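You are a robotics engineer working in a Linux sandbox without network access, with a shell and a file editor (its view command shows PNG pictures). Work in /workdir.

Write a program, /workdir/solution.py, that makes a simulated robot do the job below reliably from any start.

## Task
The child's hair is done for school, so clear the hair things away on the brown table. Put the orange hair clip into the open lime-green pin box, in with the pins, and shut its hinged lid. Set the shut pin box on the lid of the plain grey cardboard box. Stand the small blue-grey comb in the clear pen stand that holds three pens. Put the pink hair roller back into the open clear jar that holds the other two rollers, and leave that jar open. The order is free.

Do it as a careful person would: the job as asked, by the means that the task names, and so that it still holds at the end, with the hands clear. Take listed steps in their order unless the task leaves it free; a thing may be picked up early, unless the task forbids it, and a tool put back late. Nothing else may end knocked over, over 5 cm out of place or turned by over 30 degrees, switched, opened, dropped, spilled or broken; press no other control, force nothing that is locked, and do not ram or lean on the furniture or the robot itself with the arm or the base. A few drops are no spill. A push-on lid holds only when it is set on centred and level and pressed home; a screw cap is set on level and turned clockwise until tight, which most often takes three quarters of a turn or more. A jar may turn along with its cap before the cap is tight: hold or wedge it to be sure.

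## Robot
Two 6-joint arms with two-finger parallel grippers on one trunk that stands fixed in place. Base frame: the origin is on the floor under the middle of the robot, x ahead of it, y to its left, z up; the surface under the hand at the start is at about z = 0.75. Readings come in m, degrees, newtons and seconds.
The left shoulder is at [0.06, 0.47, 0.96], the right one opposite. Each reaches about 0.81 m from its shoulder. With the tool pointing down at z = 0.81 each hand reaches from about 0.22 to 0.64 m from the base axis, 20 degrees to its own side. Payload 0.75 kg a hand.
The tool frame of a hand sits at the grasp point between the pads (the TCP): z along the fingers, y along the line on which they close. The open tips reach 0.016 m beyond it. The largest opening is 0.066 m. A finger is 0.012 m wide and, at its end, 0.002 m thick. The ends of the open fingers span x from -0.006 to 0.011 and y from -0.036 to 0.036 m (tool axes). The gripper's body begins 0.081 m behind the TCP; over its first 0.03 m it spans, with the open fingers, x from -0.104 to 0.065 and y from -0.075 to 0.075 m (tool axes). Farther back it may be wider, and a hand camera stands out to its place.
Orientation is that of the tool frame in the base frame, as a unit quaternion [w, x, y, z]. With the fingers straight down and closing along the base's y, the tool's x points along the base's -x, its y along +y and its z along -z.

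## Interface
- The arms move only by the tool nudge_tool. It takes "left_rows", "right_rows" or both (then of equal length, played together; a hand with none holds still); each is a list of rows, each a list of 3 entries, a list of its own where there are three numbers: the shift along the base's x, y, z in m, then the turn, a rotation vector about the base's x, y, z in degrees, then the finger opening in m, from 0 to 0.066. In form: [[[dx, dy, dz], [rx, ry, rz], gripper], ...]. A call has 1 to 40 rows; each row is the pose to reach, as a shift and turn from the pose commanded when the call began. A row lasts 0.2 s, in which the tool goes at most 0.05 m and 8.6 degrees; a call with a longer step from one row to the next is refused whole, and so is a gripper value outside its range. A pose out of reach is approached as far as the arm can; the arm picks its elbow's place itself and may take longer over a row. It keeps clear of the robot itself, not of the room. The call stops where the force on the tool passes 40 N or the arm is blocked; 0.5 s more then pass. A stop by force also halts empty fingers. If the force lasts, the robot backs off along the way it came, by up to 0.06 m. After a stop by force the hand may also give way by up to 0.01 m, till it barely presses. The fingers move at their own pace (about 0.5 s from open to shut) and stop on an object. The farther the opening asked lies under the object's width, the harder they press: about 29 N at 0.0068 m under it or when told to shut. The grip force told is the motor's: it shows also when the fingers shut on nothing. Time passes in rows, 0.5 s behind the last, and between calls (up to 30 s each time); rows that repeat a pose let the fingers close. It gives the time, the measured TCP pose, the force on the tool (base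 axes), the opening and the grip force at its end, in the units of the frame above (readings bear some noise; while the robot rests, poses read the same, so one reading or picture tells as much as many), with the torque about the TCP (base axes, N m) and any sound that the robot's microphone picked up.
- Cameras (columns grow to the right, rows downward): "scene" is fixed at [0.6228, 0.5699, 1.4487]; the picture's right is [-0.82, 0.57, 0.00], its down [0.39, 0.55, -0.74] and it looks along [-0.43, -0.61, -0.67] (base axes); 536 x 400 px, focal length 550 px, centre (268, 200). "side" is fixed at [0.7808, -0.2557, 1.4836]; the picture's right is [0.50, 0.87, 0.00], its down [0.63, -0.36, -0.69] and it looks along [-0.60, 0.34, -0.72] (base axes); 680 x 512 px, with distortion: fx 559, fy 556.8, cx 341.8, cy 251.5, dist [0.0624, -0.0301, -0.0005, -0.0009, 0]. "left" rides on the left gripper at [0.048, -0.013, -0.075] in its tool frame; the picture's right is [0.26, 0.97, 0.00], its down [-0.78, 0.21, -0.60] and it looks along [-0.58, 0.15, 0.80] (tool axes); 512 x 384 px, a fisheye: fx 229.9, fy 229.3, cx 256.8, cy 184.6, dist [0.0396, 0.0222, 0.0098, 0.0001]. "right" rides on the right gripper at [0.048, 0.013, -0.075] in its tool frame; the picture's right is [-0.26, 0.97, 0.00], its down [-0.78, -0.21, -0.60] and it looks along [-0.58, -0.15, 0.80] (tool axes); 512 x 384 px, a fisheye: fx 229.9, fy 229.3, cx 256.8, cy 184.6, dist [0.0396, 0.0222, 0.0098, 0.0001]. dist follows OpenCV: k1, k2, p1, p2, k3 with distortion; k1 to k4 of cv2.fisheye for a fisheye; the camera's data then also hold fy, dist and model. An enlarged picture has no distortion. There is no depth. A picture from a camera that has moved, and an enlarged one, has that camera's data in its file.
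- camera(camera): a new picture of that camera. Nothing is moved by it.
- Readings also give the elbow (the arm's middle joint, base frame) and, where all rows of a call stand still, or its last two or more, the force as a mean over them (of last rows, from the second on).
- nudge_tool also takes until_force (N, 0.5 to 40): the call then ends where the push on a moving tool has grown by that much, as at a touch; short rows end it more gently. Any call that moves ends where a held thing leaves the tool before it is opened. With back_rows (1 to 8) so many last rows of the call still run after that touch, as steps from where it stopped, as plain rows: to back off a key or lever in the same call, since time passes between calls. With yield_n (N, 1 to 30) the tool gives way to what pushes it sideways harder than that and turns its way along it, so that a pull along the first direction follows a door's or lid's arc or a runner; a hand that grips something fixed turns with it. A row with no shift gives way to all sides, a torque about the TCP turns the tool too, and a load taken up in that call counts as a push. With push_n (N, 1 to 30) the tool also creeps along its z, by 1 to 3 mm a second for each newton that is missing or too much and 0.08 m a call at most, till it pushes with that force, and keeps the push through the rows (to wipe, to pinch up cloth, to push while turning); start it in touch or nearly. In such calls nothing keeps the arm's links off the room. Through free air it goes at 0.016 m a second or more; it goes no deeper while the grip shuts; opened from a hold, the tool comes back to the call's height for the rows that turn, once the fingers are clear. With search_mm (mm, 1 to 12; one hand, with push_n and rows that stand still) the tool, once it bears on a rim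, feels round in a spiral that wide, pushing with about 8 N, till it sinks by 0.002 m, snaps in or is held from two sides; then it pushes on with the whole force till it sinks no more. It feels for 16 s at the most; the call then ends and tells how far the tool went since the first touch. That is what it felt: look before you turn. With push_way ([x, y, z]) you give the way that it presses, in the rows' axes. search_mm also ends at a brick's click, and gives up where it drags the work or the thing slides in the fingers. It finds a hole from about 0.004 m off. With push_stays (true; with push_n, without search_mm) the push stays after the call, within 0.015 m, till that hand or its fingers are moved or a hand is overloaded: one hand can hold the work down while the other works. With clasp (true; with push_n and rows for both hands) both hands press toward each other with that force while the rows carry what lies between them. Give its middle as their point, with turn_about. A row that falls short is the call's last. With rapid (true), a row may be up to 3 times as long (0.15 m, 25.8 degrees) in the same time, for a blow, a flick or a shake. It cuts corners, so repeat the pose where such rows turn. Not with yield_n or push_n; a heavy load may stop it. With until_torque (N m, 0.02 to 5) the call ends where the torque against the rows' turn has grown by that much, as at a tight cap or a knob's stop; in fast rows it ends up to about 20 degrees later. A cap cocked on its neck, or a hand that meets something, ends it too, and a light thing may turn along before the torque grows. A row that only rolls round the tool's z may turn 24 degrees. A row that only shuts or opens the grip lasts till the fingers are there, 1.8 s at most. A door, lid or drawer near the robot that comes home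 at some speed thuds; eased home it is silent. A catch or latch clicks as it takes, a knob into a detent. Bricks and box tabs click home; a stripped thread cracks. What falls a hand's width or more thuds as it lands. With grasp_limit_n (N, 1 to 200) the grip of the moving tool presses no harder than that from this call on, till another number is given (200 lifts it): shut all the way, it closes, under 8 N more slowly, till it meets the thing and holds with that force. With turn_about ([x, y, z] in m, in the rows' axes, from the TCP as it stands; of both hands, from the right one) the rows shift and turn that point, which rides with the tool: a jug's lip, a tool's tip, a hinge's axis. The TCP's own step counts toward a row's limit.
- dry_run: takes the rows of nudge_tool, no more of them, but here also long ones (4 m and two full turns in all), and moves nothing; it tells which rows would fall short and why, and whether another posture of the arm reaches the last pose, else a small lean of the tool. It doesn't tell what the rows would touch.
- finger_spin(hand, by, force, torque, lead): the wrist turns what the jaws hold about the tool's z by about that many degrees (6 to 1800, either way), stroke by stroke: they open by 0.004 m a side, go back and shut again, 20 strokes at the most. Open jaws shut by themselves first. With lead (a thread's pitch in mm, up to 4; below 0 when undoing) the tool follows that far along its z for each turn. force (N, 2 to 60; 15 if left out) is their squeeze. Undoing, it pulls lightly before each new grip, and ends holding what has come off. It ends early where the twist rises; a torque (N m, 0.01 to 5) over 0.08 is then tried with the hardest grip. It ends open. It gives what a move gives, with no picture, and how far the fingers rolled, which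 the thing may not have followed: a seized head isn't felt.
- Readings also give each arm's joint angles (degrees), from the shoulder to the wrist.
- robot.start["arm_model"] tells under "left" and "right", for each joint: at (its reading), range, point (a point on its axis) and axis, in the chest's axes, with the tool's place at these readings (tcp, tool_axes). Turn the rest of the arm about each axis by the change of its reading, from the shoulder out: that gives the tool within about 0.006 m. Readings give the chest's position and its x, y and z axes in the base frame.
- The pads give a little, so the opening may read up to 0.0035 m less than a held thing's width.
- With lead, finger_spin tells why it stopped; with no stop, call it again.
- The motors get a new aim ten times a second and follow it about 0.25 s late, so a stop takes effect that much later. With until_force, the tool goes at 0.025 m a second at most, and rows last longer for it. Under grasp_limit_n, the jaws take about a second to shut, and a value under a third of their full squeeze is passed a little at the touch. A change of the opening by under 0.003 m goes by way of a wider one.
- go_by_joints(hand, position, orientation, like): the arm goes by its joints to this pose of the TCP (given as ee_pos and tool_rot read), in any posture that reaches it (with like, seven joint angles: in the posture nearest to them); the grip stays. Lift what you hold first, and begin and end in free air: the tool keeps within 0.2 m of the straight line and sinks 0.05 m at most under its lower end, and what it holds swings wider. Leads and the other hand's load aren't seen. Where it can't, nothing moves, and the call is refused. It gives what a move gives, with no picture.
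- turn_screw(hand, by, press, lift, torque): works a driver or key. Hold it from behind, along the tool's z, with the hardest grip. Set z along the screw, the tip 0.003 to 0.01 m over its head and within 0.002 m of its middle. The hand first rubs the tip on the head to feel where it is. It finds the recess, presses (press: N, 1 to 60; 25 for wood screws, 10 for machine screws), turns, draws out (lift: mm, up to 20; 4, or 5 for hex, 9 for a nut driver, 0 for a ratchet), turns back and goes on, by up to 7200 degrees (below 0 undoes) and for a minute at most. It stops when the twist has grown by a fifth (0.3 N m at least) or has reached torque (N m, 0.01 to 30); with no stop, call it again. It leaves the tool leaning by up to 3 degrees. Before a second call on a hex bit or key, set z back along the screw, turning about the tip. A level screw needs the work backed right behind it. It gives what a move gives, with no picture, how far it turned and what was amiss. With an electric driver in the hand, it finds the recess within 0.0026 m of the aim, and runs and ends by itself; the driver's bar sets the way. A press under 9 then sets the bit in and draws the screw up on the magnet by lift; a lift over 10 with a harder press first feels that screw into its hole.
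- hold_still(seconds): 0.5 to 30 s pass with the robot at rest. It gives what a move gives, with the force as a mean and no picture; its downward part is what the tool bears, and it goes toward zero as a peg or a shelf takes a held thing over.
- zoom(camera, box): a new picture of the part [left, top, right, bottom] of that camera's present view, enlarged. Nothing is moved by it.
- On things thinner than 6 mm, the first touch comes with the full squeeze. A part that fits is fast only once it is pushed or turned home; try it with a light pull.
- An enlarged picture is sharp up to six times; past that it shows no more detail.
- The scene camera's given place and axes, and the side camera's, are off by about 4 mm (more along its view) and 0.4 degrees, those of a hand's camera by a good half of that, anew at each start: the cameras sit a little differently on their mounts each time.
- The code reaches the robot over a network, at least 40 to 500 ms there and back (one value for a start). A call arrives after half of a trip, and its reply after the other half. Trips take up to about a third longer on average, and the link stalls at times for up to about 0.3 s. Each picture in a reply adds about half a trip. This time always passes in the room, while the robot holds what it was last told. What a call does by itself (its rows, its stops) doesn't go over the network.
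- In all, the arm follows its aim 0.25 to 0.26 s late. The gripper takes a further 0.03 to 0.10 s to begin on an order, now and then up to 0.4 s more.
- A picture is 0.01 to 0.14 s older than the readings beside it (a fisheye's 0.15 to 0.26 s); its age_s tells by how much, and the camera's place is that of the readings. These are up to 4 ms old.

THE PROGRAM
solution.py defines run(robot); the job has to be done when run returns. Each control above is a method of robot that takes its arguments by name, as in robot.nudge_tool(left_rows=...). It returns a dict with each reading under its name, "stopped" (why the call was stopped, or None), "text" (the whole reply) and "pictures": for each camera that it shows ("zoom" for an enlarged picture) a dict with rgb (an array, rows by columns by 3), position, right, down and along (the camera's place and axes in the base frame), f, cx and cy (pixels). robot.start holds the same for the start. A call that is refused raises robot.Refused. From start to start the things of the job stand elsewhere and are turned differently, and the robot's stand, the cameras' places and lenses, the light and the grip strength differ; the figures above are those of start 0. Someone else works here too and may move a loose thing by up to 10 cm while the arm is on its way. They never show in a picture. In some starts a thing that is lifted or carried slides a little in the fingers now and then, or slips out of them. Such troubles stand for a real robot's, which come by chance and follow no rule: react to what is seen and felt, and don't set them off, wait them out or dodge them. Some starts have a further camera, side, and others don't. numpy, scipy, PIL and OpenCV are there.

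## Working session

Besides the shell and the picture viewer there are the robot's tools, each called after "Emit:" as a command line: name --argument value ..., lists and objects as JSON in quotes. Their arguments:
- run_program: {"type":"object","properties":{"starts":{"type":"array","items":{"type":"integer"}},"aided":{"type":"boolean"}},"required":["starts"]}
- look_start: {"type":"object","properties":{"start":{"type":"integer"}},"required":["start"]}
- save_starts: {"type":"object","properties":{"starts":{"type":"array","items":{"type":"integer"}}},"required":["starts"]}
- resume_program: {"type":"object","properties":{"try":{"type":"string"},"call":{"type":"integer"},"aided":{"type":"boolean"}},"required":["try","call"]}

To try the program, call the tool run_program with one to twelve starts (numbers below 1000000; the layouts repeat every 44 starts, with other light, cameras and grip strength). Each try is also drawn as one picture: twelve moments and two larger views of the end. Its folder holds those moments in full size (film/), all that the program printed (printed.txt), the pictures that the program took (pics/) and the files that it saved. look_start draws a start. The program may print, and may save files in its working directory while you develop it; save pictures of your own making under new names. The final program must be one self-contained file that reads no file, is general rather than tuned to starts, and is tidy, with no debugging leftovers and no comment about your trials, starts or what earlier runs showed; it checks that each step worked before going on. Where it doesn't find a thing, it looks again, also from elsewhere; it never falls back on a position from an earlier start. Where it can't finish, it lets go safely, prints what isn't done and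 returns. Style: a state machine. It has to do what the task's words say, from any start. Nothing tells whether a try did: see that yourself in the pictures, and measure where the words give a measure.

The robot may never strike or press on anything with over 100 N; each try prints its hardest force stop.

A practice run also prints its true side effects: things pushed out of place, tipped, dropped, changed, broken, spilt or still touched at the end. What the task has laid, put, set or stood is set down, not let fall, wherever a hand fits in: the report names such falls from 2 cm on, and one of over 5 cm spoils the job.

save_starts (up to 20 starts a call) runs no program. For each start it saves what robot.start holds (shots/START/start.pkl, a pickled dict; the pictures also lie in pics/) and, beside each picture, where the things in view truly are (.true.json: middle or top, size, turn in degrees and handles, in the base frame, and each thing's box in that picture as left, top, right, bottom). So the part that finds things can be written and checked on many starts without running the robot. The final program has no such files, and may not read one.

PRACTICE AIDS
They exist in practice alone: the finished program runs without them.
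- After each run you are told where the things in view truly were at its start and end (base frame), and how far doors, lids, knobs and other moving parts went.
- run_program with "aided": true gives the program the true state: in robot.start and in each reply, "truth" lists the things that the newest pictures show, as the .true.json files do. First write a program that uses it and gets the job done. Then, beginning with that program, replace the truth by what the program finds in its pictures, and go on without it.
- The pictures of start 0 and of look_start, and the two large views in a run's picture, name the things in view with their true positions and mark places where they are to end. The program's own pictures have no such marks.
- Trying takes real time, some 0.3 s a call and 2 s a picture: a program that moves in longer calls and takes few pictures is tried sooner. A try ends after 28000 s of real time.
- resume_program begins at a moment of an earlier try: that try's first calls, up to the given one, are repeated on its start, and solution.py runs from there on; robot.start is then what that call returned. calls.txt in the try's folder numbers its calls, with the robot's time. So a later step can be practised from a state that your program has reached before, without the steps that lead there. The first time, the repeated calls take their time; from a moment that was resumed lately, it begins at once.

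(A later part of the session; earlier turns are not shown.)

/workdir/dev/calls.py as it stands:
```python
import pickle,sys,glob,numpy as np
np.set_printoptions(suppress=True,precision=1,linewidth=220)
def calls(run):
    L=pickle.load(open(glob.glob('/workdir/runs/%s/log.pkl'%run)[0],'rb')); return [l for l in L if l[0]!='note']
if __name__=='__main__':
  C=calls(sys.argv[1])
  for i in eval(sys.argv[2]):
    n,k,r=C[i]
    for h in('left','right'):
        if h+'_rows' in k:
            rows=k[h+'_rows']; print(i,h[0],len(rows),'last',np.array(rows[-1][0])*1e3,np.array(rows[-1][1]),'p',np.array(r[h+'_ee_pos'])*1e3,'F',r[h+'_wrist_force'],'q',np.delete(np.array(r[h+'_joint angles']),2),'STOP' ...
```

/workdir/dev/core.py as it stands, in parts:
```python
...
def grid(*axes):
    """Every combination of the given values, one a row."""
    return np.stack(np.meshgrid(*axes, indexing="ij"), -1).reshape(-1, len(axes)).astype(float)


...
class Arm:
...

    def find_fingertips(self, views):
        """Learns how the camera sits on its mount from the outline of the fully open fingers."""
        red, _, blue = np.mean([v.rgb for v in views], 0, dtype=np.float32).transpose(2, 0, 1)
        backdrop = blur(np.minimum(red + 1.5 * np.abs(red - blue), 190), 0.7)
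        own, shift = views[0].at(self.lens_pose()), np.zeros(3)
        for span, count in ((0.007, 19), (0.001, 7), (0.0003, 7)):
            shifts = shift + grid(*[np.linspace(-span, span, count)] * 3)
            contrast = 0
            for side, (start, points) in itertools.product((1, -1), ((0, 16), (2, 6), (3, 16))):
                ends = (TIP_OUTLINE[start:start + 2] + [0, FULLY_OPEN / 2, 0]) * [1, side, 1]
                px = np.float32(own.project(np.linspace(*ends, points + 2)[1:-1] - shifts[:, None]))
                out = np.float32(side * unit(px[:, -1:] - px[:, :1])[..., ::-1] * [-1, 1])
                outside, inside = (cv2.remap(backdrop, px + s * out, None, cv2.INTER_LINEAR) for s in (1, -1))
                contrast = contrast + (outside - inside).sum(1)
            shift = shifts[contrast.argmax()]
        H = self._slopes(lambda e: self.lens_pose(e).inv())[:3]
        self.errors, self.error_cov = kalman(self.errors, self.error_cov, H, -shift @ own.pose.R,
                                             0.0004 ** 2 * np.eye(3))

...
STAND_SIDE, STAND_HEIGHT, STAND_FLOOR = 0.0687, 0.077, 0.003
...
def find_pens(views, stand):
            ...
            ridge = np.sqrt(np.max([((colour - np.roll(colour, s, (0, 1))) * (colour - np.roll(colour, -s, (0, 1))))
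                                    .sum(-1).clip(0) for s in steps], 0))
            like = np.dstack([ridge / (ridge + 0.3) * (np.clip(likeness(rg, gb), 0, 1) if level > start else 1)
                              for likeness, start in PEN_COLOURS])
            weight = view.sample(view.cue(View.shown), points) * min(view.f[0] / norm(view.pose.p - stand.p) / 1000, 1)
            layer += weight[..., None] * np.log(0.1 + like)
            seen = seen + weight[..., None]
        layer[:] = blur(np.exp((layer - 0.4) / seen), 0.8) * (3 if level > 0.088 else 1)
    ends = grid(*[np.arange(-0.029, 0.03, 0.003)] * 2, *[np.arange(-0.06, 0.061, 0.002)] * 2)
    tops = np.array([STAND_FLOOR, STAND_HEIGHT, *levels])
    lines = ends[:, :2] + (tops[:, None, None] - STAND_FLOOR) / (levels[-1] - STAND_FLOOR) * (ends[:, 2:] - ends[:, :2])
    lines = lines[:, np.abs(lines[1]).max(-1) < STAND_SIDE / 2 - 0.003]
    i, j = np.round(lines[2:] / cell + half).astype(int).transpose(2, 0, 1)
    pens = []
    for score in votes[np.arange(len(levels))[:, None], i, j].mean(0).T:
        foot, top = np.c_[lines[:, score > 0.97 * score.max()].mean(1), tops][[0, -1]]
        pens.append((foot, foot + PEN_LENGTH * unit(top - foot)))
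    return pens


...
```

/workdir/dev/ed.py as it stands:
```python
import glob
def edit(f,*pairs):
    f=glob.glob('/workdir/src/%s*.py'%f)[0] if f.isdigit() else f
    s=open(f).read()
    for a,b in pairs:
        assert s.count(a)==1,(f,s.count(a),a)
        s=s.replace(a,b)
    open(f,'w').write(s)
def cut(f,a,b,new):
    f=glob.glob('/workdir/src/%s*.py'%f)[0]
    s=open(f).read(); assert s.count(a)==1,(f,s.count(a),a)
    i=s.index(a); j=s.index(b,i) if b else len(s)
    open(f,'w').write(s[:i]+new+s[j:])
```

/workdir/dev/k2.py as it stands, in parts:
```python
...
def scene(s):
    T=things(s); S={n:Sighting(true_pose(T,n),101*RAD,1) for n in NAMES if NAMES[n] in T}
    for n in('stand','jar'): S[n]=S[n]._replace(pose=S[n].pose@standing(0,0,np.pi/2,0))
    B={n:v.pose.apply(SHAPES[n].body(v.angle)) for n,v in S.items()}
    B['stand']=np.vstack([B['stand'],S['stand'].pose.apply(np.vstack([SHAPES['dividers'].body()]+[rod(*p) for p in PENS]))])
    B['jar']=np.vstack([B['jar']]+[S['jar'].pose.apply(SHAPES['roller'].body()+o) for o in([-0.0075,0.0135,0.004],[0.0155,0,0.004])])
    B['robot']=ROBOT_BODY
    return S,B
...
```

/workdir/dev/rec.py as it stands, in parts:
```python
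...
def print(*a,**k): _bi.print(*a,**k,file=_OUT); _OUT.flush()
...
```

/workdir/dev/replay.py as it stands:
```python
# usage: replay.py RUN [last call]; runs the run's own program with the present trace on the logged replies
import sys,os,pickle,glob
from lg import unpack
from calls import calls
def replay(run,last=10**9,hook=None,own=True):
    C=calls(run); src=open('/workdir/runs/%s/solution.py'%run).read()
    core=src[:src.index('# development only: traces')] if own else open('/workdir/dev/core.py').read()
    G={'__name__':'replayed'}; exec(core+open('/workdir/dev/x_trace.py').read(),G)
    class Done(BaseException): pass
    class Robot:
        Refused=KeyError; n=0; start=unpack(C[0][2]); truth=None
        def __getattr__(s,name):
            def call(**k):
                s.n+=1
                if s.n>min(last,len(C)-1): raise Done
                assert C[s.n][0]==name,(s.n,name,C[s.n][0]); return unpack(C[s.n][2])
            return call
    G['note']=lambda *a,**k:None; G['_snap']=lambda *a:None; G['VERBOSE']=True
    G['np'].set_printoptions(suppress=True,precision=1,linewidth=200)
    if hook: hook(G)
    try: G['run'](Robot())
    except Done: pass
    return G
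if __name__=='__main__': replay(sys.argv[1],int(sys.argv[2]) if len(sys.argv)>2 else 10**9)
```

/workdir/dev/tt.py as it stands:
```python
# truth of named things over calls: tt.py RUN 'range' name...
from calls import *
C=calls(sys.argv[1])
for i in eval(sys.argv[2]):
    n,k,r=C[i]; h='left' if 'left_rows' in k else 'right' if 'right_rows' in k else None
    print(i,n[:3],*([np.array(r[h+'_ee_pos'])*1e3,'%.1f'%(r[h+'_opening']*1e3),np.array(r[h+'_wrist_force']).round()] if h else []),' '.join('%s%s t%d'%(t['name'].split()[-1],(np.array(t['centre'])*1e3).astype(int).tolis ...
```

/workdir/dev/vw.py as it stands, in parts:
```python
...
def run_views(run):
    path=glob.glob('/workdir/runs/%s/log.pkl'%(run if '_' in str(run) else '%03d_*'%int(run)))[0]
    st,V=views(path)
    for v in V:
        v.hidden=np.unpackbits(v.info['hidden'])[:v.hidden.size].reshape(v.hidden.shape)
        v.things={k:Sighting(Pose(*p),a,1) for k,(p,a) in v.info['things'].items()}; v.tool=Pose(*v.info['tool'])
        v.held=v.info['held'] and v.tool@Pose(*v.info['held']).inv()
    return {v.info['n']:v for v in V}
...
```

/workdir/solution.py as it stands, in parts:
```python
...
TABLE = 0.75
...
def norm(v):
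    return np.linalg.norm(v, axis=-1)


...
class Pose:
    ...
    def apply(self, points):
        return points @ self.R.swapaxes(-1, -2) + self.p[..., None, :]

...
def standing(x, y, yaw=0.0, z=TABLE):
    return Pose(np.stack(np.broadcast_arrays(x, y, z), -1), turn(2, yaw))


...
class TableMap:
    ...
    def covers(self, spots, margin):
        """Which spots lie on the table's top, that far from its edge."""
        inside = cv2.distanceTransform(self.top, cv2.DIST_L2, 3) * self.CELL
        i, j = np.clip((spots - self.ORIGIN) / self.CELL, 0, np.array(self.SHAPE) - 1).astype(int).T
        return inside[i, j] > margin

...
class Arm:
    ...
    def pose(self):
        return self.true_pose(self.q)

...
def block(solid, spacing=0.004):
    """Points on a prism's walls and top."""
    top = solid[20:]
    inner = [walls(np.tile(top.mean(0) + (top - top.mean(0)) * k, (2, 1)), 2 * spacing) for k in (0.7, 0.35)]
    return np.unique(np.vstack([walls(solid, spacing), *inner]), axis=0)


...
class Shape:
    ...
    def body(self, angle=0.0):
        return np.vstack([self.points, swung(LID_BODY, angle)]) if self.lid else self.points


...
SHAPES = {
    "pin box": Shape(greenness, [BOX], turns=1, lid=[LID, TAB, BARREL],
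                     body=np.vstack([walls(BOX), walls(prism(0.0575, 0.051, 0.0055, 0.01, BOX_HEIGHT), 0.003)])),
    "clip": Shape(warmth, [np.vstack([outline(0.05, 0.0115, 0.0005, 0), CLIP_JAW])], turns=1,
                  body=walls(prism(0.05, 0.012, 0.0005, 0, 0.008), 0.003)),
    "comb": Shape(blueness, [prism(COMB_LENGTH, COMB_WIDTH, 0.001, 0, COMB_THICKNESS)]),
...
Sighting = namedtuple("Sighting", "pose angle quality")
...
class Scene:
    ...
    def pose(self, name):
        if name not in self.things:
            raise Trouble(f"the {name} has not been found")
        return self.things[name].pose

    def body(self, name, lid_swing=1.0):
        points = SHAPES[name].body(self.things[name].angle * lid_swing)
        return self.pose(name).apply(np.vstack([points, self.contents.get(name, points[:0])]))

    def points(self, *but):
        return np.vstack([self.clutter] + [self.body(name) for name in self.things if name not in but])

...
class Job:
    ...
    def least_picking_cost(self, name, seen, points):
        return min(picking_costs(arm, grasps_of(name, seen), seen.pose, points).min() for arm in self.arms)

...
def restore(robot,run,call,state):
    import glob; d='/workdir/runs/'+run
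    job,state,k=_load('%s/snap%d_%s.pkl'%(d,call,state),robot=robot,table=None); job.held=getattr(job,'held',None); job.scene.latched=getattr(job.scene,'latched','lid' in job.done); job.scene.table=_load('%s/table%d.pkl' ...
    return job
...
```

```bash
cd /workdir; cat src/20_view.py
```

```text
# ---------------------------------------------------------------- pictures

class View:
    """A picture with its lens and its camera's pose."""

    def __init__(self, picture):
        self.rgb = picture["rgb"]
        u, _, vt = np.linalg.svd(np.array([picture[k] for k in ("right", "down", "along")], float).T)
        self.pose = Pose(picture["position"], u @ vt)
        self.f = np.array([picture["f"], picture.get("fy", picture["f"])], float)
        self.c = np.array([picture["cx"], picture["cy"]], float) - 0.5
        self.lens = picture.get("model")
        self.k = np.array(picture.get("dist", ()), float)
        self.hidden = np.zeros(self.rgb.shape[:2], np.uint8)
        self.wood = None
        self.cues = {}

    def at(self, pose):
        view = copy.copy(self)
        view.pose = pose
        return view

    def pixels(self, X):
        """Pixels of points given in the camera's frame."""
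        if self.lens == "fisheye":
            r = np.hypot(X[..., 0], X[..., 1]) + 1e-12
            t = np.minimum(np.arctan2(r, X[..., 2]), 1.6)
            u = X[..., :2] * (t * np.polyval(np.r_[self.k[::-1], 1], t * t) / r)[..., None]
        else:
            u = X[..., :2] / np.maximum(X[..., 2:], 1e-4)
            if self.lens:
                k1, k2, p1, p2, k3 = self.k
                x, y = np.clip(u[..., 0], -1.2, 1.2), np.clip(u[..., 1], -1.2, 1.2)
                r2 = x * x + y * y
                g = 1 + r2 * (k1 + r2 * (k2 + r2 * k3))
                u = np.stack([x * g + 2 * p1 * x * y + p2 * (r2 + 2 * x * x),
                              y * g + p1 * (r2 + 2 * y * y) + 2 * p2 * x * y], -1)
        return u * self.f + self.c

    def project(self, points):
        return self.pixels((points - self.pose.p) @ self.pose.R)

    def sample(self, image, points):
        """The image's values where a 2-d array of world points is seen, zero outside it."""
        px = np.clip(self.project(points), -1e4, 1e4).astype(np.float32)
        return cv2.remap(image, px[..., 0], px[..., 1], cv2.INTER_LINEAR)

    def hide(self, points):
        """Marks the outline of these points as covered."""
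        px = self.project(points[(points - self.pose.p) @ self.pose.R[:, 2] > 0.002])
        if len(px) > 2:
            cv2.fillConvexPoly(self.hidden, cv2.convexHull(np.int32(np.clip(px, -3000, 3000))), 1)
        self.cues.pop(View.shown, None)

    def find_wood(self):
        """The table's typical colour in this picture, against which all colours are judged."""
        spots = grid(np.arange(0.25, 0.7, 0.006), np.arange(-0.3, 0.4, 0.006), [TABLE]).reshape(75, -1, 3)
        colours = self.sample(blur(self.rgb, 1) * (1 - self.hidden[..., None]), spots).reshape(-1, 3)
        colours = np.float32(colours[colours.min(1) > 25])
        self.wood = np.float32([125, 97, 82])
        if len(colours) > 50:
            by_redness = colours[np.argsort(colours[:, 0] / colours[:, 1])]
            self.wood = np.median(by_redness[int(0.55 * len(colours)):int(0.85 * len(colours))], 0)

    def relative(self, smooth=0.6):
        """Red, green and blue, each relative to the table's."""
        if self.wood is None:
            self.find_wood()
        return (blur(self.rgb.astype(np.float32), smooth) + 1) / self.wood

    def tones(self, smooth=0.6):
        """Log brightness, red over green and green over blue."""
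        L = np.log(self.relative(smooth))
        return L.mean(-1), L[..., 0] - L[..., 1], L[..., 1] - L[..., 2]

    def shown(self):
        return 1 - cv2.dilate(self.hidden, np.ones((3, 3), np.uint8))

    def cue(self, function):
        """A function of the whole picture, worked out once."""
        if function not in self.cues:
            self.cues[function] = np.float32(function(self))
        return self.cues[function]

    def bare(self):
        """Pixels that look like the bare table."""
        light, rg, gb = self.tones()
        return (light > -0.55) & (light < 0.45) & (rg > -0.16) & (rg < 0.22) & (np.abs(gb) < 0.15) & (self.hidden == 0)


class TableMap:
    """A top view of the table's wood grain; matching a picture to it tells where its camera truly is."""

    ORIGIN = np.array([0.1, -0.55])
    SHAPE = (850, 1200)
    CELL = 0.001

    def __init__(self):
        self.total = np.zeros(self.SHAPE, np.float32)
        self.weight = np.zeros(self.SHAPE, np.float32)
        self.grain = np.zeros(self.SHAPE, np.float32)
        self.top = np.zeros(self.SHAPE, np.uint8)
        self.random = np.random.default_rng(0)

    def _window(self, view):
        height = view.pose.p[2] - TABLE
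        middle = view.pose.p[:2] + view.pose.R[:2, 2] * height
        reach = min(0.1 + 1.2 * height, 0.3 + 0.15 * height)
        low, high = (np.clip((middle + s * reach - self.ORIGIN) / self.CELL, lo, np.array(self.SHAPE) - 60 + lo)
                     .astype(int) // 2 * 2 for s, lo in ((-1, 0), (1, 60)))
        return slice(low[0], high[0]), slice(low[1], high[1])

    @staticmethod
    def _texture(view):
        bare = cv2.erode(view.bare().astype(np.uint8), np.ones((3, 3), np.uint8), borderValue=0)
        grey = np.log(view.rgb.astype(np.float32) @ np.float32([0.4, 0.45, 0.15]) + 5)
        return np.dstack([grey, bare.astype(np.float32)])

    def _flatten(self, view, texture, window):
        """The picture's grain on the map's cells: band-passed, of even contrast, with its weight."""
        xs, ys = (self.ORIGIN[i] + self.CELL * np.arange(window[i].start, window[i].stop) for i in (0, 1))
        points = grid(xs, ys, [TABLE]).reshape(len(xs), len(ys), 3)
        grey, bare = view.sample(texture, points).transpose(2, 0, 1)
        footprint = ((points - view.pose.p) ** 2).sum(-1) / (view.pose.p[2] - TABLE) / view.f[0]
        mask = ((bare > 0.99) & (footprint < 0.004)).astype(np.float32)
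        wide = blur(mask, 5)
        grain = blur(grey * mask, 1) / (blur(mask, 1) + 1e-4) - blur(grey * mask, 5) / (wide + 1e-4)
        mask *= wide > 0.5
        contrast = np.sqrt(blur(grain * grain * mask, 7.5) / (blur(mask, 7.5) + 1e-4) + 0.008 ** 2)
        weight = (mask / (1 + (footprint / 0.0018) ** 2)).astype(np.float32)
        return (np.clip(grain / contrast, -3, 3) * mask).astype(np.float32), weight, points

    def add(self, view):
        grain, weight, points = self._flatten(view, self._texture(view), tuple(slice(0, n) for n in self.SHAPE))
        brown = view.sample(np.float32(view.bare() & (view.tones(1.5)[1] > -0.07)), points) > 0.9
        brown = cv2.morphologyEx(np.uint8(brown & (weight > 0)), cv2.MORPH_OPEN, np.ones((13, 13), np.uint8))
        _, labels, stats, _ = cv2.connectedComponentsWithStats(brown)
        if len(stats) < 2:
            return
        large = np.isin(labels, 1 + np.flatnonzero(stats[1:, 4] > 0.25 * stats[1:, 4].max()))
        top = cv2.fillConvexPoly(np.zeros(self.SHAPE, np.uint8), cv2.convexHull(cv2.findNonZero(np.uint8(large))), 1)
        cv2.fillConvexPoly(self.top, cv2.convexHull(cv2.findNonZero(self.top | top)), 1)
        weight *= cv2.erode(top, np.ones((7, 7), np.uint8))
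        self.total += grain * weight
        self.weight += weight
        self.grain = self.total / (self.weight + 0.1)

    def covers(self, spots, margin):
        """Which spots lie on the table's top, that far from its edge."""
        inside = cv2.distanceTransform(self.top, cv2.DIST_L2, 3) * self.CELL
        i, j = np.clip((spots - self.ORIGIN) / self.CELL, 0, np.array(self.SHAPE) - 1).astype(int).T
        return inside[i, j] > margin

    def _search(self, view, texture, spread):
        """The likeliest camera pose, from the match scores of many small patches."""
        window = self._window(view)
        grain, weight, points = (a[::2, ::2] for a in self._flatten(view, texture, window))
        half, far = 10, 28
        padded = np.pad(self.grain[::2, ::2], far + half)
        scores, centres = [], []
        for i in range(half, grain.shape[0] - half, half + 2):
            for j in range(half, grain.shape[1] - half, half + 2):
                patch = np.s_[i - half:i + half + 1, j - half:j + half + 1]
                if (weight[patch] > 0).mean() < 0.5:
                    continue
                a, b, size = window[0].start // 2 + i, window[1].start // 2 + j, 2 * (far + half) + 1
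                score = cv2.matchTemplate(padded[a:a + size, b:b + size], grain[patch] * weight[patch], cv2.TM_CCORR)
                score[[0, -1]] = score[:, [0, -1]] = 0
                scores.append(cv2.resize(score, None, fx=2, fy=2, interpolation=cv2.INTER_CUBIC))
                centres.append(points[i, j])
        if len(scores) < 8:
            return view.pose
        scores, centres = np.array(scores), np.float32(centres)
        rays = np.float32(centres - view.pose.p).T

        def rate(steps):
            d = np.float32(from_rotvec(steps[:, 3:])) @ rays
            eye = np.float32(view.pose.p + steps[:, :3])
            run = (TABLE - eye[:, 2:]) / np.minimum(d[:, 2], -1e-3)
            u, v = (np.clip((eye[:, k:k + 1] + d[:, k] * run - centres[:, k]) / self.CELL + 2 * far + 1,
                            0, 4 * far + 1).astype(np.int32) for k in (0, 1))
            return scores[np.arange(len(scores)), u, v].sum(1)

        tries = 6 if np.trace(spread[3:, 3:]) > (1.5 * RAD) ** 2 else 1
        steps = self.random.multivariate_normal(np.zeros(6), spread, (tries, 5000))
        rating, steps = np.concatenate([rate(s) for s in steps]), steps.reshape(-1, 6)
        height = view.pose.p[2] - TABLE
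        for keep, kids, scale in ((50 * tries, 20, 1), (25 * tries, 30, 0.7), (10 * tries, 50, 0.4), (10, 100, 0.2)):
            steps = steps[np.argsort(-rating)[:keep]]
            noise = self.random.normal(size=(keep, kids, 6)) * [0.002, 0.002, 0.003, 0.012, 0.012, 0.012] * scale
            noise[..., :2] += noise[..., [4, 3]] * [0.9 * height, -0.9 * height]
            noise[:, 0] = 0
            steps = steps[:, None] + noise
            rating = rate(steps.reshape(-1, 6)).reshape(keep, kids)
            steps, rating = steps[np.arange(keep), rating.argmax(1)], rating.max(1)
        return view.pose.nudged(steps[rating.argmax()])

    def _align(self, view, texture):
        """Dense alignment; gives the pose, its covariance and how well the grain agrees."""
        window = self._window(view)
        known, trust = self.grain[window], self.weight[window] / (self.weight[window] + 0.3)
        for _ in range(6):
            grain, weight, points = self._flatten(view, texture, window)
            agree = blur(grain * known, 8) / np.sqrt(blur(grain * grain, 8) * blur(known * known, 8) + 1e-3)
            both = cv2.erode((weight * trust > 0).astype(np.uint8), np.ones((3, 3), np.uint8))
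            w = weight * trust * both * np.clip(agree, 0, 1) ** 2
            use = w > 0.01
            use[1::2] = False
            if use.sum() < 1000:
                return view.pose, None, 0.0
            d, w = points[use] - view.pose.p, w[use][:, None]

            def slopes(image):
                gx, gy = (g[use] / self.CELL for g in np.gradient(image))
                g = np.stack([gx, gy, -(gx * d[:, 0] + gy * d[:, 1]) / d[:, 2]], -1)
                return np.hstack([g, np.cross(d, g)])

            A, B = slopes(known), slopes(grain)
            H = (A * w).T @ B
            H = (H + H.T) / 2
            if np.linalg.eigvalsh(H)[0] <= 0:
                return view.pose, None, 0.0
            step = np.linalg.solve(H, ((A + B) / 2 * w).T @ (grain - known)[use])
            view = view.at(view.pose.nudged(step))
            if norm(step[:3]) < 2e-4 and norm(step[3:]) < 1e-3:
                break
        w = weight * (trust > 0.2)
        match = (grain * known * w).sum() / np.sqrt((grain * grain * w).sum() * (known * known * w).sum() + 1e-9)
        return view.pose, 4 * np.linalg.inv(H), match

    def locate(self, view, spread):
        """The camera's true pose and its covariance, or None where the grain doesn't match."""
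        texture = self._texture(view)
        best = (None, None, 0.45)
        for widen in (1.5, 2.5, 4):
            floor = np.diag([0.001 ** 2] * 3 + [(0.3 * RAD) ** 2] * 3)
            found = self._align(view.at(self._search(view, texture, widen * (spread + floor))), texture)
            if found[2] > best[2]:
                best = found
            if best[2] > 0.6:
                break
        return None if best[0] is None else best[:2]
```

```bash
cd /workdir/dev; cat > mem.py <<'EOF'
from replay import *
import tracemalloc,resource,collections
P=collections.defaultdict(float); B=collections.defaultdict(float); ST=[]
def hook(G):
    G['print']=lambda *a,**k:None
    def wrap(holder,name,label):
        f=holder[name] if isinstance(holder,dict) else getattr(holder,name)
        def g(*a,**k):
            cur,pk=tracemalloc.get_traced_memory()
            for s in ST: s[0]=max(s[0],pk)
            tracemalloc.reset_peak(); ST.append([cur])
            try: return f(*a,**k)
            finally:
                pk=max(tracemalloc.get_traced_memory()[1],ST.pop()[0]); P[label]=max(P[label],(pk-cur)/1e6); B[label]=max(B[label],pk/1e6)
                for s in ST: s[0]=max(s[0],pk)
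        g.__name__=name
        holder.__setitem__(name,g) if isinstance(holder,dict) else setattr(holder,name,g)
    for n in 'find_pens candidates fit hints hand_gap best_plan places_in_stand places_in_jar route plan_shutting placing_costs'.split(): wrap(G,n,n)
    for c,ns in (('Scene','map_clutter free_spots'),('TableMap','add _search _align'),('Arm','find_fingertips'),('Job','peek')):
        for n in ns.split(): wrap(G[c],n,n)
    tracemalloc.start()
try: replay(sys.argv[1],int(sys.argv[2]),hook,own=len(sys.argv)<4)
except AssertionError as e: print('diverged',e)
for k in sorted(P,key=lambda k:-P[k]): print('%-16s own %4.0f total %4.0f'%(k,P[k],B[k]))
print('maxrss',resource.getrusage(0).ru_maxrss/1e3)
EOF
OMP_NUM_THREADS=1 python3 mem.py 039_start63 200
```

```text
find_pens        own  812 total  914
best_plan        own  222 total  236
placing_costs    own  219 total  236
map_clutter      own  135 total  227
add              own  123 total  144
_align           own   84 total  178
_search          own   75 total  164
candidates       own   48 total  112
find_fingertips  own   18 total   38
hints            own   17 total   92
hand_gap         own   15 total   96
places_in_stand  own   11 total   31
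fit              own   11 total  105
plan_shutting    own    9 total   24
free_spots       own    8 total   22
route            own    5 total   94
places_in_jar    own    2 total   20
maxrss 1052.108
```

```bash
cd /workdir/dev; cat > /tmp/e.py <<'EOF'
import sys; sys.path.insert(0,'/workdir/dev')
from ed import *
edit('50',("""    ends = grid(*[np.arange(-0.029, 0.03, 0.003)] * 2, *[np.arange(-0.06, 0.061, 0.002)] * 2)
    tops = np.array([STAND_FLOOR, STAND_HEIGHT, *levels])
    lines = ends[:, :2] + (tops[:, None, None] - STAND_FLOOR) / (levels[-1] - STAND_FLOOR) * (ends[:, 2:] - ends[:, :2])
    lines = lines[:, np.abs(lines[1]).max(-1) < STAND_SIDE / 2 - 0.003]
    i, j = np.round(lines[2:] / cell + half).astype(int).transpose(2, 0, 1)
    pens = []
    for score in votes[np.arange(len(levels))[:, None], i, j].mean(0).T:
        foot, top = np.c_[lines[:, score > 0.97 * score.max()].mean(1), tops][[0, -1]]
""","""
    def crossing(level):
        return ends[:, :2] + (level - STAND_FLOOR) / (levels[-1] - STAND_FLOOR) * (ends[:, 2:] - ends[:, :2])

    ends, pens = grid(*[np.arange(-0.029, 0.03, 0.003)] * 2, *[np.arange(-0.06, 0.061, 0.002)] * 2), []
    ends = ends[np.abs(crossing(STAND_HEIGHT)).max(-1) < STAND_SIDE / 2 - 0.003]
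    scores = sum(layer[tuple(np.int32(np.round(crossing(level) / cell + half)).T)] for layer, level in zip(votes, levels))
    for score in scores.T:
        foot, top = (np.r_[crossing(z)[score > 0.97 * score.max()].mean(0), z] for z in (STAND_FLOOR, levels[-1]))
"""))
EOF
python3 /tmp/e.py; python3 build.py x_trace.py rec.py; OMP_NUM_THREADS=1 python3 mem.py 039_start63 130 new | (head -4; tail -1); python3 calls.py 039_start74 'range(113,119)' | cut -c1-200; python3 tt.py 039_start74 'range(113,119)' 'fine comb'; grep -A9 "plan comb" ../runs/039_start74/out.txt | cut -c1-160; python3 vw.py 039_start74 133::raw 135::raw 137::raw
```

```text
best_plan        own  222 total  236
placing_costs    own  219 total  236
map_clutter      own  135 total  227
add              own  123 total  144
113 l 3 last [0. 0. 0.] [0 0 0] p [275.7  58.1 770.2] F [-4.8, 9.8, 14.3] q [ 57.2  36.2  96.2  17.5  44.2 -85.3] 
115 l 6 last [ 2.2 -7.  56.2] [-2.  -1.1 -0.2] p [275.3  55.7 800.5] F [-0.6, 2.0, -10.7] q [ 57.4  32.7  95.3  16.2  48.4 -83.4] 
117 l 31 last [ 52.3 117.7 104.3] [ 61.2 -50.9   1.8] p [268.8  55.5 970. ] F [-3.3, 3.4, -0.9] q [ 58.1  19.3  82.   12.5  75.3 -76.4] STOP
118 l 3 last [0. 0. 0.] [0 0 0] p [268.9  55.2 970.2] F [-2.5, 3.1, -1.0] q [ 58.1  19.3  82.   12.5  75.3 -76.4] 
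113 nud [275.7  58.1 770.2] 28.8 [-5. 10. 14.] comb[249,35,751]t90 []
114 cam comb[249,34,751]t90 
115 nud [275.3  55.7 800.5] 28.2 [ -1.   2. -11.] comb[249,33,781]t90 
116 cam comb[249,33,782]t90 
117 nud [268.8  55.5 970. ] 0.0 [-3.  3. -1.] comb[185,95,751]t90 
118 nud [268.9  55.2 970.2] 0.0 [-2.  3. -1.] comb[185,95,751]t90 
  plan comb comb -> stand left 2.8 (277,55,1) tilt 10 az -135 cam dn => (345,154,107) tilt 70 az 45 cam up
== pick comb call 99
  follow comb #102  [0.1 0.7] 0.4° q0.45 
  follow comb #106  [0.1 0.3] -0.1° q0.51 
  touch #111 True z 1.7 F 11.7
  lowered #111 err [-0.1 -0.1  0.8] 0.3°
  grip #113 28.8 z 1.6
== deliver comb call 115
  hold #116  28.2 q 0.56 0.50 0.47 [-0.8  0.5  2.7] -1.3°
  placing stand (344,154,105) tilt 70 az 45 cam up rel [-19.   -9.   69.8] 0.9s
```

View /workdir/runs/039_start74/film.png

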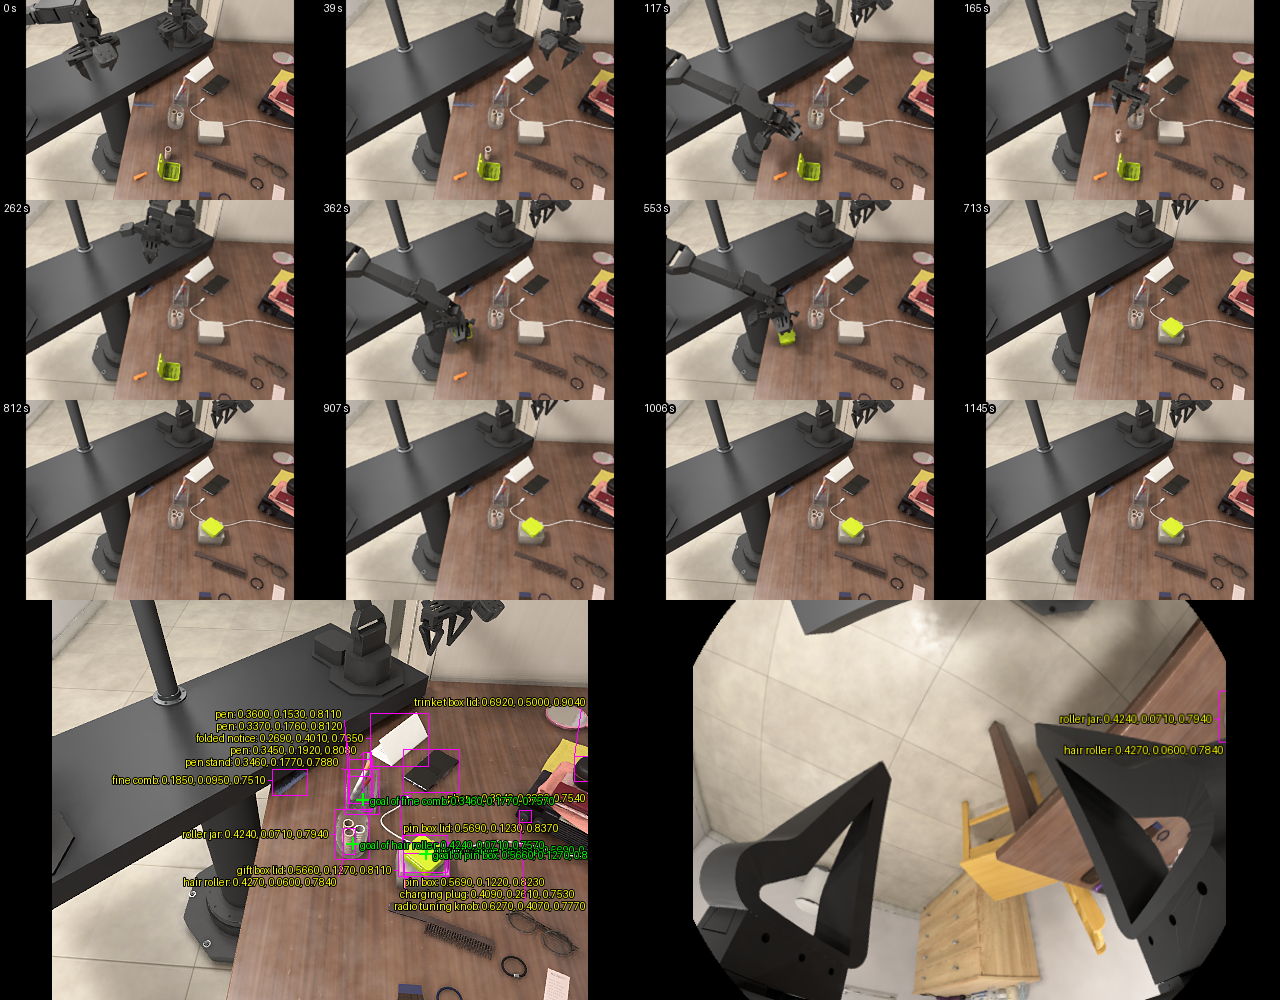

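```bash
cd /workdir/dev; cat > mc.py <<'EOF'
import sys,os,glob; sys.path.insert(0,'/workdir'); os.chdir('/tmp')
import solution as S, numpy as np, builtins
from solution import *
print=builtins.print
class R: n=0
def job_of(run,state='choose',k=0):
    call=sorted(int(f.split('snap')[1].split('_')[0]) for f in glob.glob('/workdir/runs/%s/snap*_%s.pkl'%(run,state)))[k]
    return S.restore(R(),run,call,state)
def samples(job,name,rng,n):
    sc=job.scene; p0=sc.pose(name).p; pts=sc.points(name); low=cKDTree(pts[pts[:,2]<TABLE+0.039][:,:2])
    while n:
        d=rng.normal(size=2)*0.045; P=standing(*(p0[:2]+d),rng.uniform(-np.pi,np.pi))
        B=P.apply(block(SHAPES[name].solids[0][:40]) if name!='clip' else SHAPES[name].body())
        if norm(d)<0.11 and sc.table.covers(P.p[None,:2],0.01)[0] and low.query(B[:,:2])[0].min()>0.004: n-=1; yield Sighting(P,0.0,1.0)
if __name__=='__main__':
  rng=np.random.default_rng(0); A={}
  for d in sorted(glob.glob('/workdir/runs/03[89]*'))+sorted(glob.glob('/workdir/runs/035*')):
    run=d.split('/')[-1]
    try: job=job_of(run)
    except Exception as e: continue
    out=run
    for name in('comb','clip','pin box','roller'):
        pts=job.scene.points(name); c=np.array([job.least_picking_cost(name,s,pts) for s in samples(job,name,rng,25)]); A.setdefault(name,[]).extend(c)
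        out+=' | %s inf %d >10 %d'%(name,np.isinf(c).sum(),(c>10).sum())
    print(out,flush=True)
  for n,c in A.items(): print(n,np.isinf(c).mean().round(3),(np.array(c)>10).mean().round(3))
EOF
OMP_NUM_THREADS=1 timeout 560 python3 mc.py
```

```text
038_start12 | comb inf 1 >10 1 | clip inf 0 >10 0 | pin box inf 0 >10 0 | roller inf 0 >10 0
038_start27 | comb inf 0 >10 0 | clip inf 0 >10 0 | pin box inf 6 >10 6 | roller inf 0 >10 0
038_start33 | comb inf 1 >10 1 | clip inf 0 >10 0 | pin box inf 4 >10 4 | roller inf 0 >10 0
038_start9 | comb inf 0 >10 0 | clip inf 0 >10 0 | pin box inf 1 >10 1 | roller inf 0 >10 0
039_start60 | comb inf 1 >10 1 | clip inf 0 >10 0 | pin box inf 1 >10 1 | roller inf 0 >10 0
039_start61 | comb inf 1 >10 1 | clip inf 0 >10 0 | pin box inf 4 >10 4 | roller inf 0 >10 0
039_start63 | comb inf 0 >10 0 | clip inf 0 >10 0 | pin box inf 6 >10 6 | roller inf 0 >10 0
039_start64 | comb inf 1 >10 1 | clip inf 1 >10 1 | pin box inf 12 >10 12 | roller inf 0 >10 0
039_start65 | comb inf 0 >10 0 | clip inf 0 >10 0 | pin box inf 0 >10 0 | roller inf 0 >10 0
039_start68 | comb inf 0 >10 0 | clip inf 14 >10 14 | pin box inf 9 >10 9 | roller inf 0 >10 0
039_start74 | comb inf 3 >10 3 | clip inf 0 >10 0 | pin box inf 6 >10 6 | roller inf 0 >10 0
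035_start15 | comb inf 3 >10 3 | clip inf 0 >10 0 | pin box inf 0 >10 0 | roller inf 0 >10 0
035_start23 | comb inf 0 >10 0 | clip inf 0 >10 0 | pin box inf 0 >10 0 | roller inf 0 >10 0
035_start37 | comb inf 0 >10 0 | clip inf 0 >10 0 | pin box inf 1 >10 1 | roller inf 0 >10 0
035_start39 | comb inf 0 >10 0 | clip inf 0 >10 0 | pin box inf 5 >10 6 | roller inf 0 >10 0
035_start40 | comb inf 0 >10 0 | clip inf 0 >10 0 | pin box inf 1 >10 1 | roller inf 0 >10 0
035_start41 | comb inf 3 >10 3 | clip inf 0 >10 0 | pin box inf 1 >10 1 | roller inf 0 >10 0
035_start42 | comb inf 3 >10 3 | clip inf 0 >10 0 | pin box inf 0 >10 0 | roller inf 0 >10 0
035_start43 | comb inf 0 >10 0 | clip inf 3 >10 4 | pin box inf 8 >10 8 | roller inf 0 >10 0
comb 0.036 0.036
clip 0.038 0.04
pin box 0.137 0.139
roller 0.0 0.0
```

```bash
cd /workdir/dev; sed -n '4,26p' ../runs/039_start74/out.txt | cut -c1-170; python3 - <<'EOF'
from calls import *
C=calls('039_start74')
for i in list(range(36,56)):
    for t in C[i][2].get('truth') or []:
        if t['name']=='hair roller' and abs(t['centre'][2]-0.784)>0.0005: print(i,t['centre'],t.get('tilt'),end=' | ')
from vw import *
V=run_views('039_start74'); print([(n,v.held is not None) for n,v in sorted(V.items()) if 30<n<56])
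EOF
python3 vw.py 039_start74 39:0.1 41:0.1 45:0.1 2>&1 | tail -1; grep -h "hold #" -B0 ../runs/03[4-9]*/out.txt | awk '$3=="SLID" && $4>20 && $4<23 || $3>20 && $3<23' | wc -l;  grep "hold #" ../runs/03[4-9]*/out.txt | awk '$4=="SLID"' | cut -c9-120
```

```text
  rings 2 [ 10.7  10.7 -15.5   4.2]
   pin box (580,-98) 131° q0.42 | grey box (568,121) 45° q0.51 | jar (427,64) 0° q0.45 | stand (348,170) 45° q0.38 | comb (250,28) 45° q0.50 | clip (516,-191) 81° q0.68 |
== choose None call 25
  plan roller roller -> None right 8.8 (523,-67,52) tilt 18 az 75 cam up => (440,-60,52) tilt 18 az 90 cam up
== pick roller call 26
  follow roller #29  [-0.1  0.1] 0.0° q0.56 
  follow roller #33  [ 0.3 -0.1] 0.0° q0.47 
  lowered #36 err [-0.6  0.1 -0. ] 0.5°
  grip #38 21.1 z 49.2
== deliver roller call 40
  hold #41 SLID 21.1 q 0.18 0.22 0.23 [-0.3  0.3 -4.1] -11.3°
  placing None (440,-57,46) tilt 30 az 91 cam up 2.1s
  hold #44  21.1 q 0.40 0.43 0.42 [-0.8 -0.1  1.9] 1.0°
  touch #50 True z 50.1 F 10.3
  lowered #50 err [2.4 3.5 3.9] 1.3°
== verify roller call 54
  follow roller #60  [ 1.4 10.6] 0.0° q0.53 
== choose roller call 60
  plan roller roller -> jar left 5.3 (444,-45,52) tilt 24 az -75 cam up => (430,52,73) tilt 24 az -75 cam up
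== pick roller call 61
  follow roller #64  [ 0. -0.] 0.0° q0.53 
  follow roller #68  [-0.1  0.1] 0.0° q0.56 
  lowered #73 err [ 0.6 -1.3  1.2] 0.4°
36 [0.521, -0.06, 0.78] 0 | 37 [0.521, -0.06, 0.78] 0 | 38 [0.521, -0.06, 0.78] 0 | 39 [0.521, -0.06, 0.78] 0 | 40 [0.52, -0.061, 0.81] 0 | 41 [0.521, -0.061, 0.81] 0 | 42 [0.441, -0.046, 0.819] 11 | 43 [0.438, -0.045, 0.805] 11 | 44 [0.438, -0.045, 0.804] 11 | 45 [0.439, -0.046, 0.79] 11 | 46 [0.438, -0.047, 0.783] 11 | 47 [0.438, -0.045, 0.781] 10 | 48 [0.44, -0.045, 0.781] 10 | 49 [0.44, -0.044, 0.781] 10 | 50 [0.44, -0.044, 0.781] 9 | 51 [0.441, -0.043, 0.781] 9 | 52 [0.442, -0.038, 0.78] 0 | 53 [0.442, -0.038, 0.78] 0 | 54 [0.442, -0.038, 0.78] 0 | 55 [0.442, -0.038, 0.78] 0 | [(33, False), (39, False), (41, True), (44, True)]
KeyError: 45
134
034_start29/out.txt:  hold #116 SLID 11.2 q 0.19 0.22 0.30 [-1.3  1.4  1.6] 3.6°
035_start23/out.txt:  hold #80 SLID 27.9 q 0.33 0.48 0.46 [-0.8 -0.1  3.8] 1.6°
035_start39/out.txt:  hold #118 SLID 27.8 q 0.32 0.49 0.43 [0.2 0.1 2.2] 3.0°
035_start41/out.txt:  hold #122 SLID 27.9 q 0.30 0.46 0.43 [-1.1 -0.1  4.1] 2.9°
035_start41/out.txt:  hold #127 SLID 27.7 q 0.08 0.53 0.34 [-4.9 -0.4 -1.2] 3.9°
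035_start41/out.txt:  hold #255 SLID 58.7 q 0.33 0.47 0.47 [-1.6  0.2  2.6] -0.8°
035_start43/out.txt:  hold #121 SLID 28.1 q 0.38 0.51 0.41 [-0.6  0.2  3.4] 0.6°
035_start43/out.txt:  hold #288 SLID 59.1 q 0.21 0.44 0.43 [-1.2  0.4  1.2] -4.3°
036_start12/out.txt:  hold #167 SLID 11.4 q 0.40 0.51 0.53 [ 1.6  0.5 -6.8] 4.6°
036_start28/out.txt:  hold #82 SLID 21.3 q 0.20 0.43 0.41 [ 2.8 -0.2 -0.4] -2.0°
037_start12/out.txt:  hold #83 SLID 20.8 q -0.06 0.32 0.57 [2.3 0.2 3.2] 26.4°
037_start12/out.txt:  hold #246 SLID 21.5 q 0.24 0.29 0.50 [ 1.5 -0.1  3.9] 32.8°
037_start42/out.txt:  hold #85 SLID 21.1 q 0.19 0.30 0.41 [0.3 0.2 4.2] 32.0°
037_start42/out.txt:  hold #147 SLID 21.5 q 0.25 0.31 0.46 [1.  0.8 8.4] 28.8°
038_start33/out.txt:  hold #245 SLID 11.6 q 0.40 0.58 0.56 [ 2.5  0.3 -2.9] -0.6°
039_start60/out.txt:  hold #121 SLID 28.2 q 0.38 0.56 0.46 [-0.6  0.3  3.9] 3.2°
039_start65/out.txt:  hold #122 SLID 28.5 q 0.36 0.49 0.37 [-1.  -0.5  1.7] 2.4°
039_start68/out.txt:  hold #119 SLID 28.3 q 0.35 0.50 0.43 [ 0.1 -0.   1.6] 1.8°
039_start68/out.txt:  hold #196 SLID 11.4 q 0.39 0.54 0.57 [ 1.  -0.5 -1.7] 1.1°
039_start74/out.txt:  hold #41 SLID 21.1 q 0.18 0.22 0.23 [-0.3  0.3 -4.1] -11.3°
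039_start74/out.txt:  hold #205 SLID 11.2 q 0.33 0.56 0.62 [ 3.2  0.8 -6.5] 15.7°
039_start74/out.txt:  hold #261 SLID 59.2 q 0.28 0.49 0.48 [-1.1  0.1  1. ] -4.6°
```

```bash
cd /workdir/dev; python3 vw.py 039_start74 39:0.07:raw 41:0.07:raw 44:0.07:raw 44:0.07 2>&1 | tail -1; grep -h "hold #" ../runs/03[4-9]*/out.txt | awk '($3>20.5 && $3<23){print $5,$6,$7,$NF}' | sort -n | awk '{a[NR]=$0} END{for(i=1;i<=NR;i+=(i<14?1:12)) printf "%s | ", a[i]}'
```

```text
0.08 0.09 0.11 15.5° | 0.10 0.18 0.21 5.9° | 0.12 0.17 0.11 6.7° | 0.16 0.15 0.15 -0.7° | 0.17 0.18 0.21 -5.1° | 0.20 0.20 0.20 -1.1° | 0.20 0.21 0.25 -5.2° | 0.20 0.23 0.18 -2.0° | 0.21 0.21 0.13 0.9° | 0.22 0.24 0.17 -1.6° | 0.23 0.26 0.18 -2.5° | 0.24 0.22 0.11 -3.4° | 0.24 0.26 0.25 -2.6° | 0.25 0.26 0.26 0.9° | 0.30 0.31 0.32 -0.8° | 0.34 0.34 0.35 4.2° | 0.36 0.36 0.38 -1.0° | 0.37 0.39 0.40 -2.1° | 0.39 0.40 0.39 1.2° | 0.40 0.41 0.42 -3.4° | 0.42 0.43 0.43 -2.1° | 0.44 0.44 0.44 -3.3° | 0.49 0.50 0.52 -2.1° | 
```

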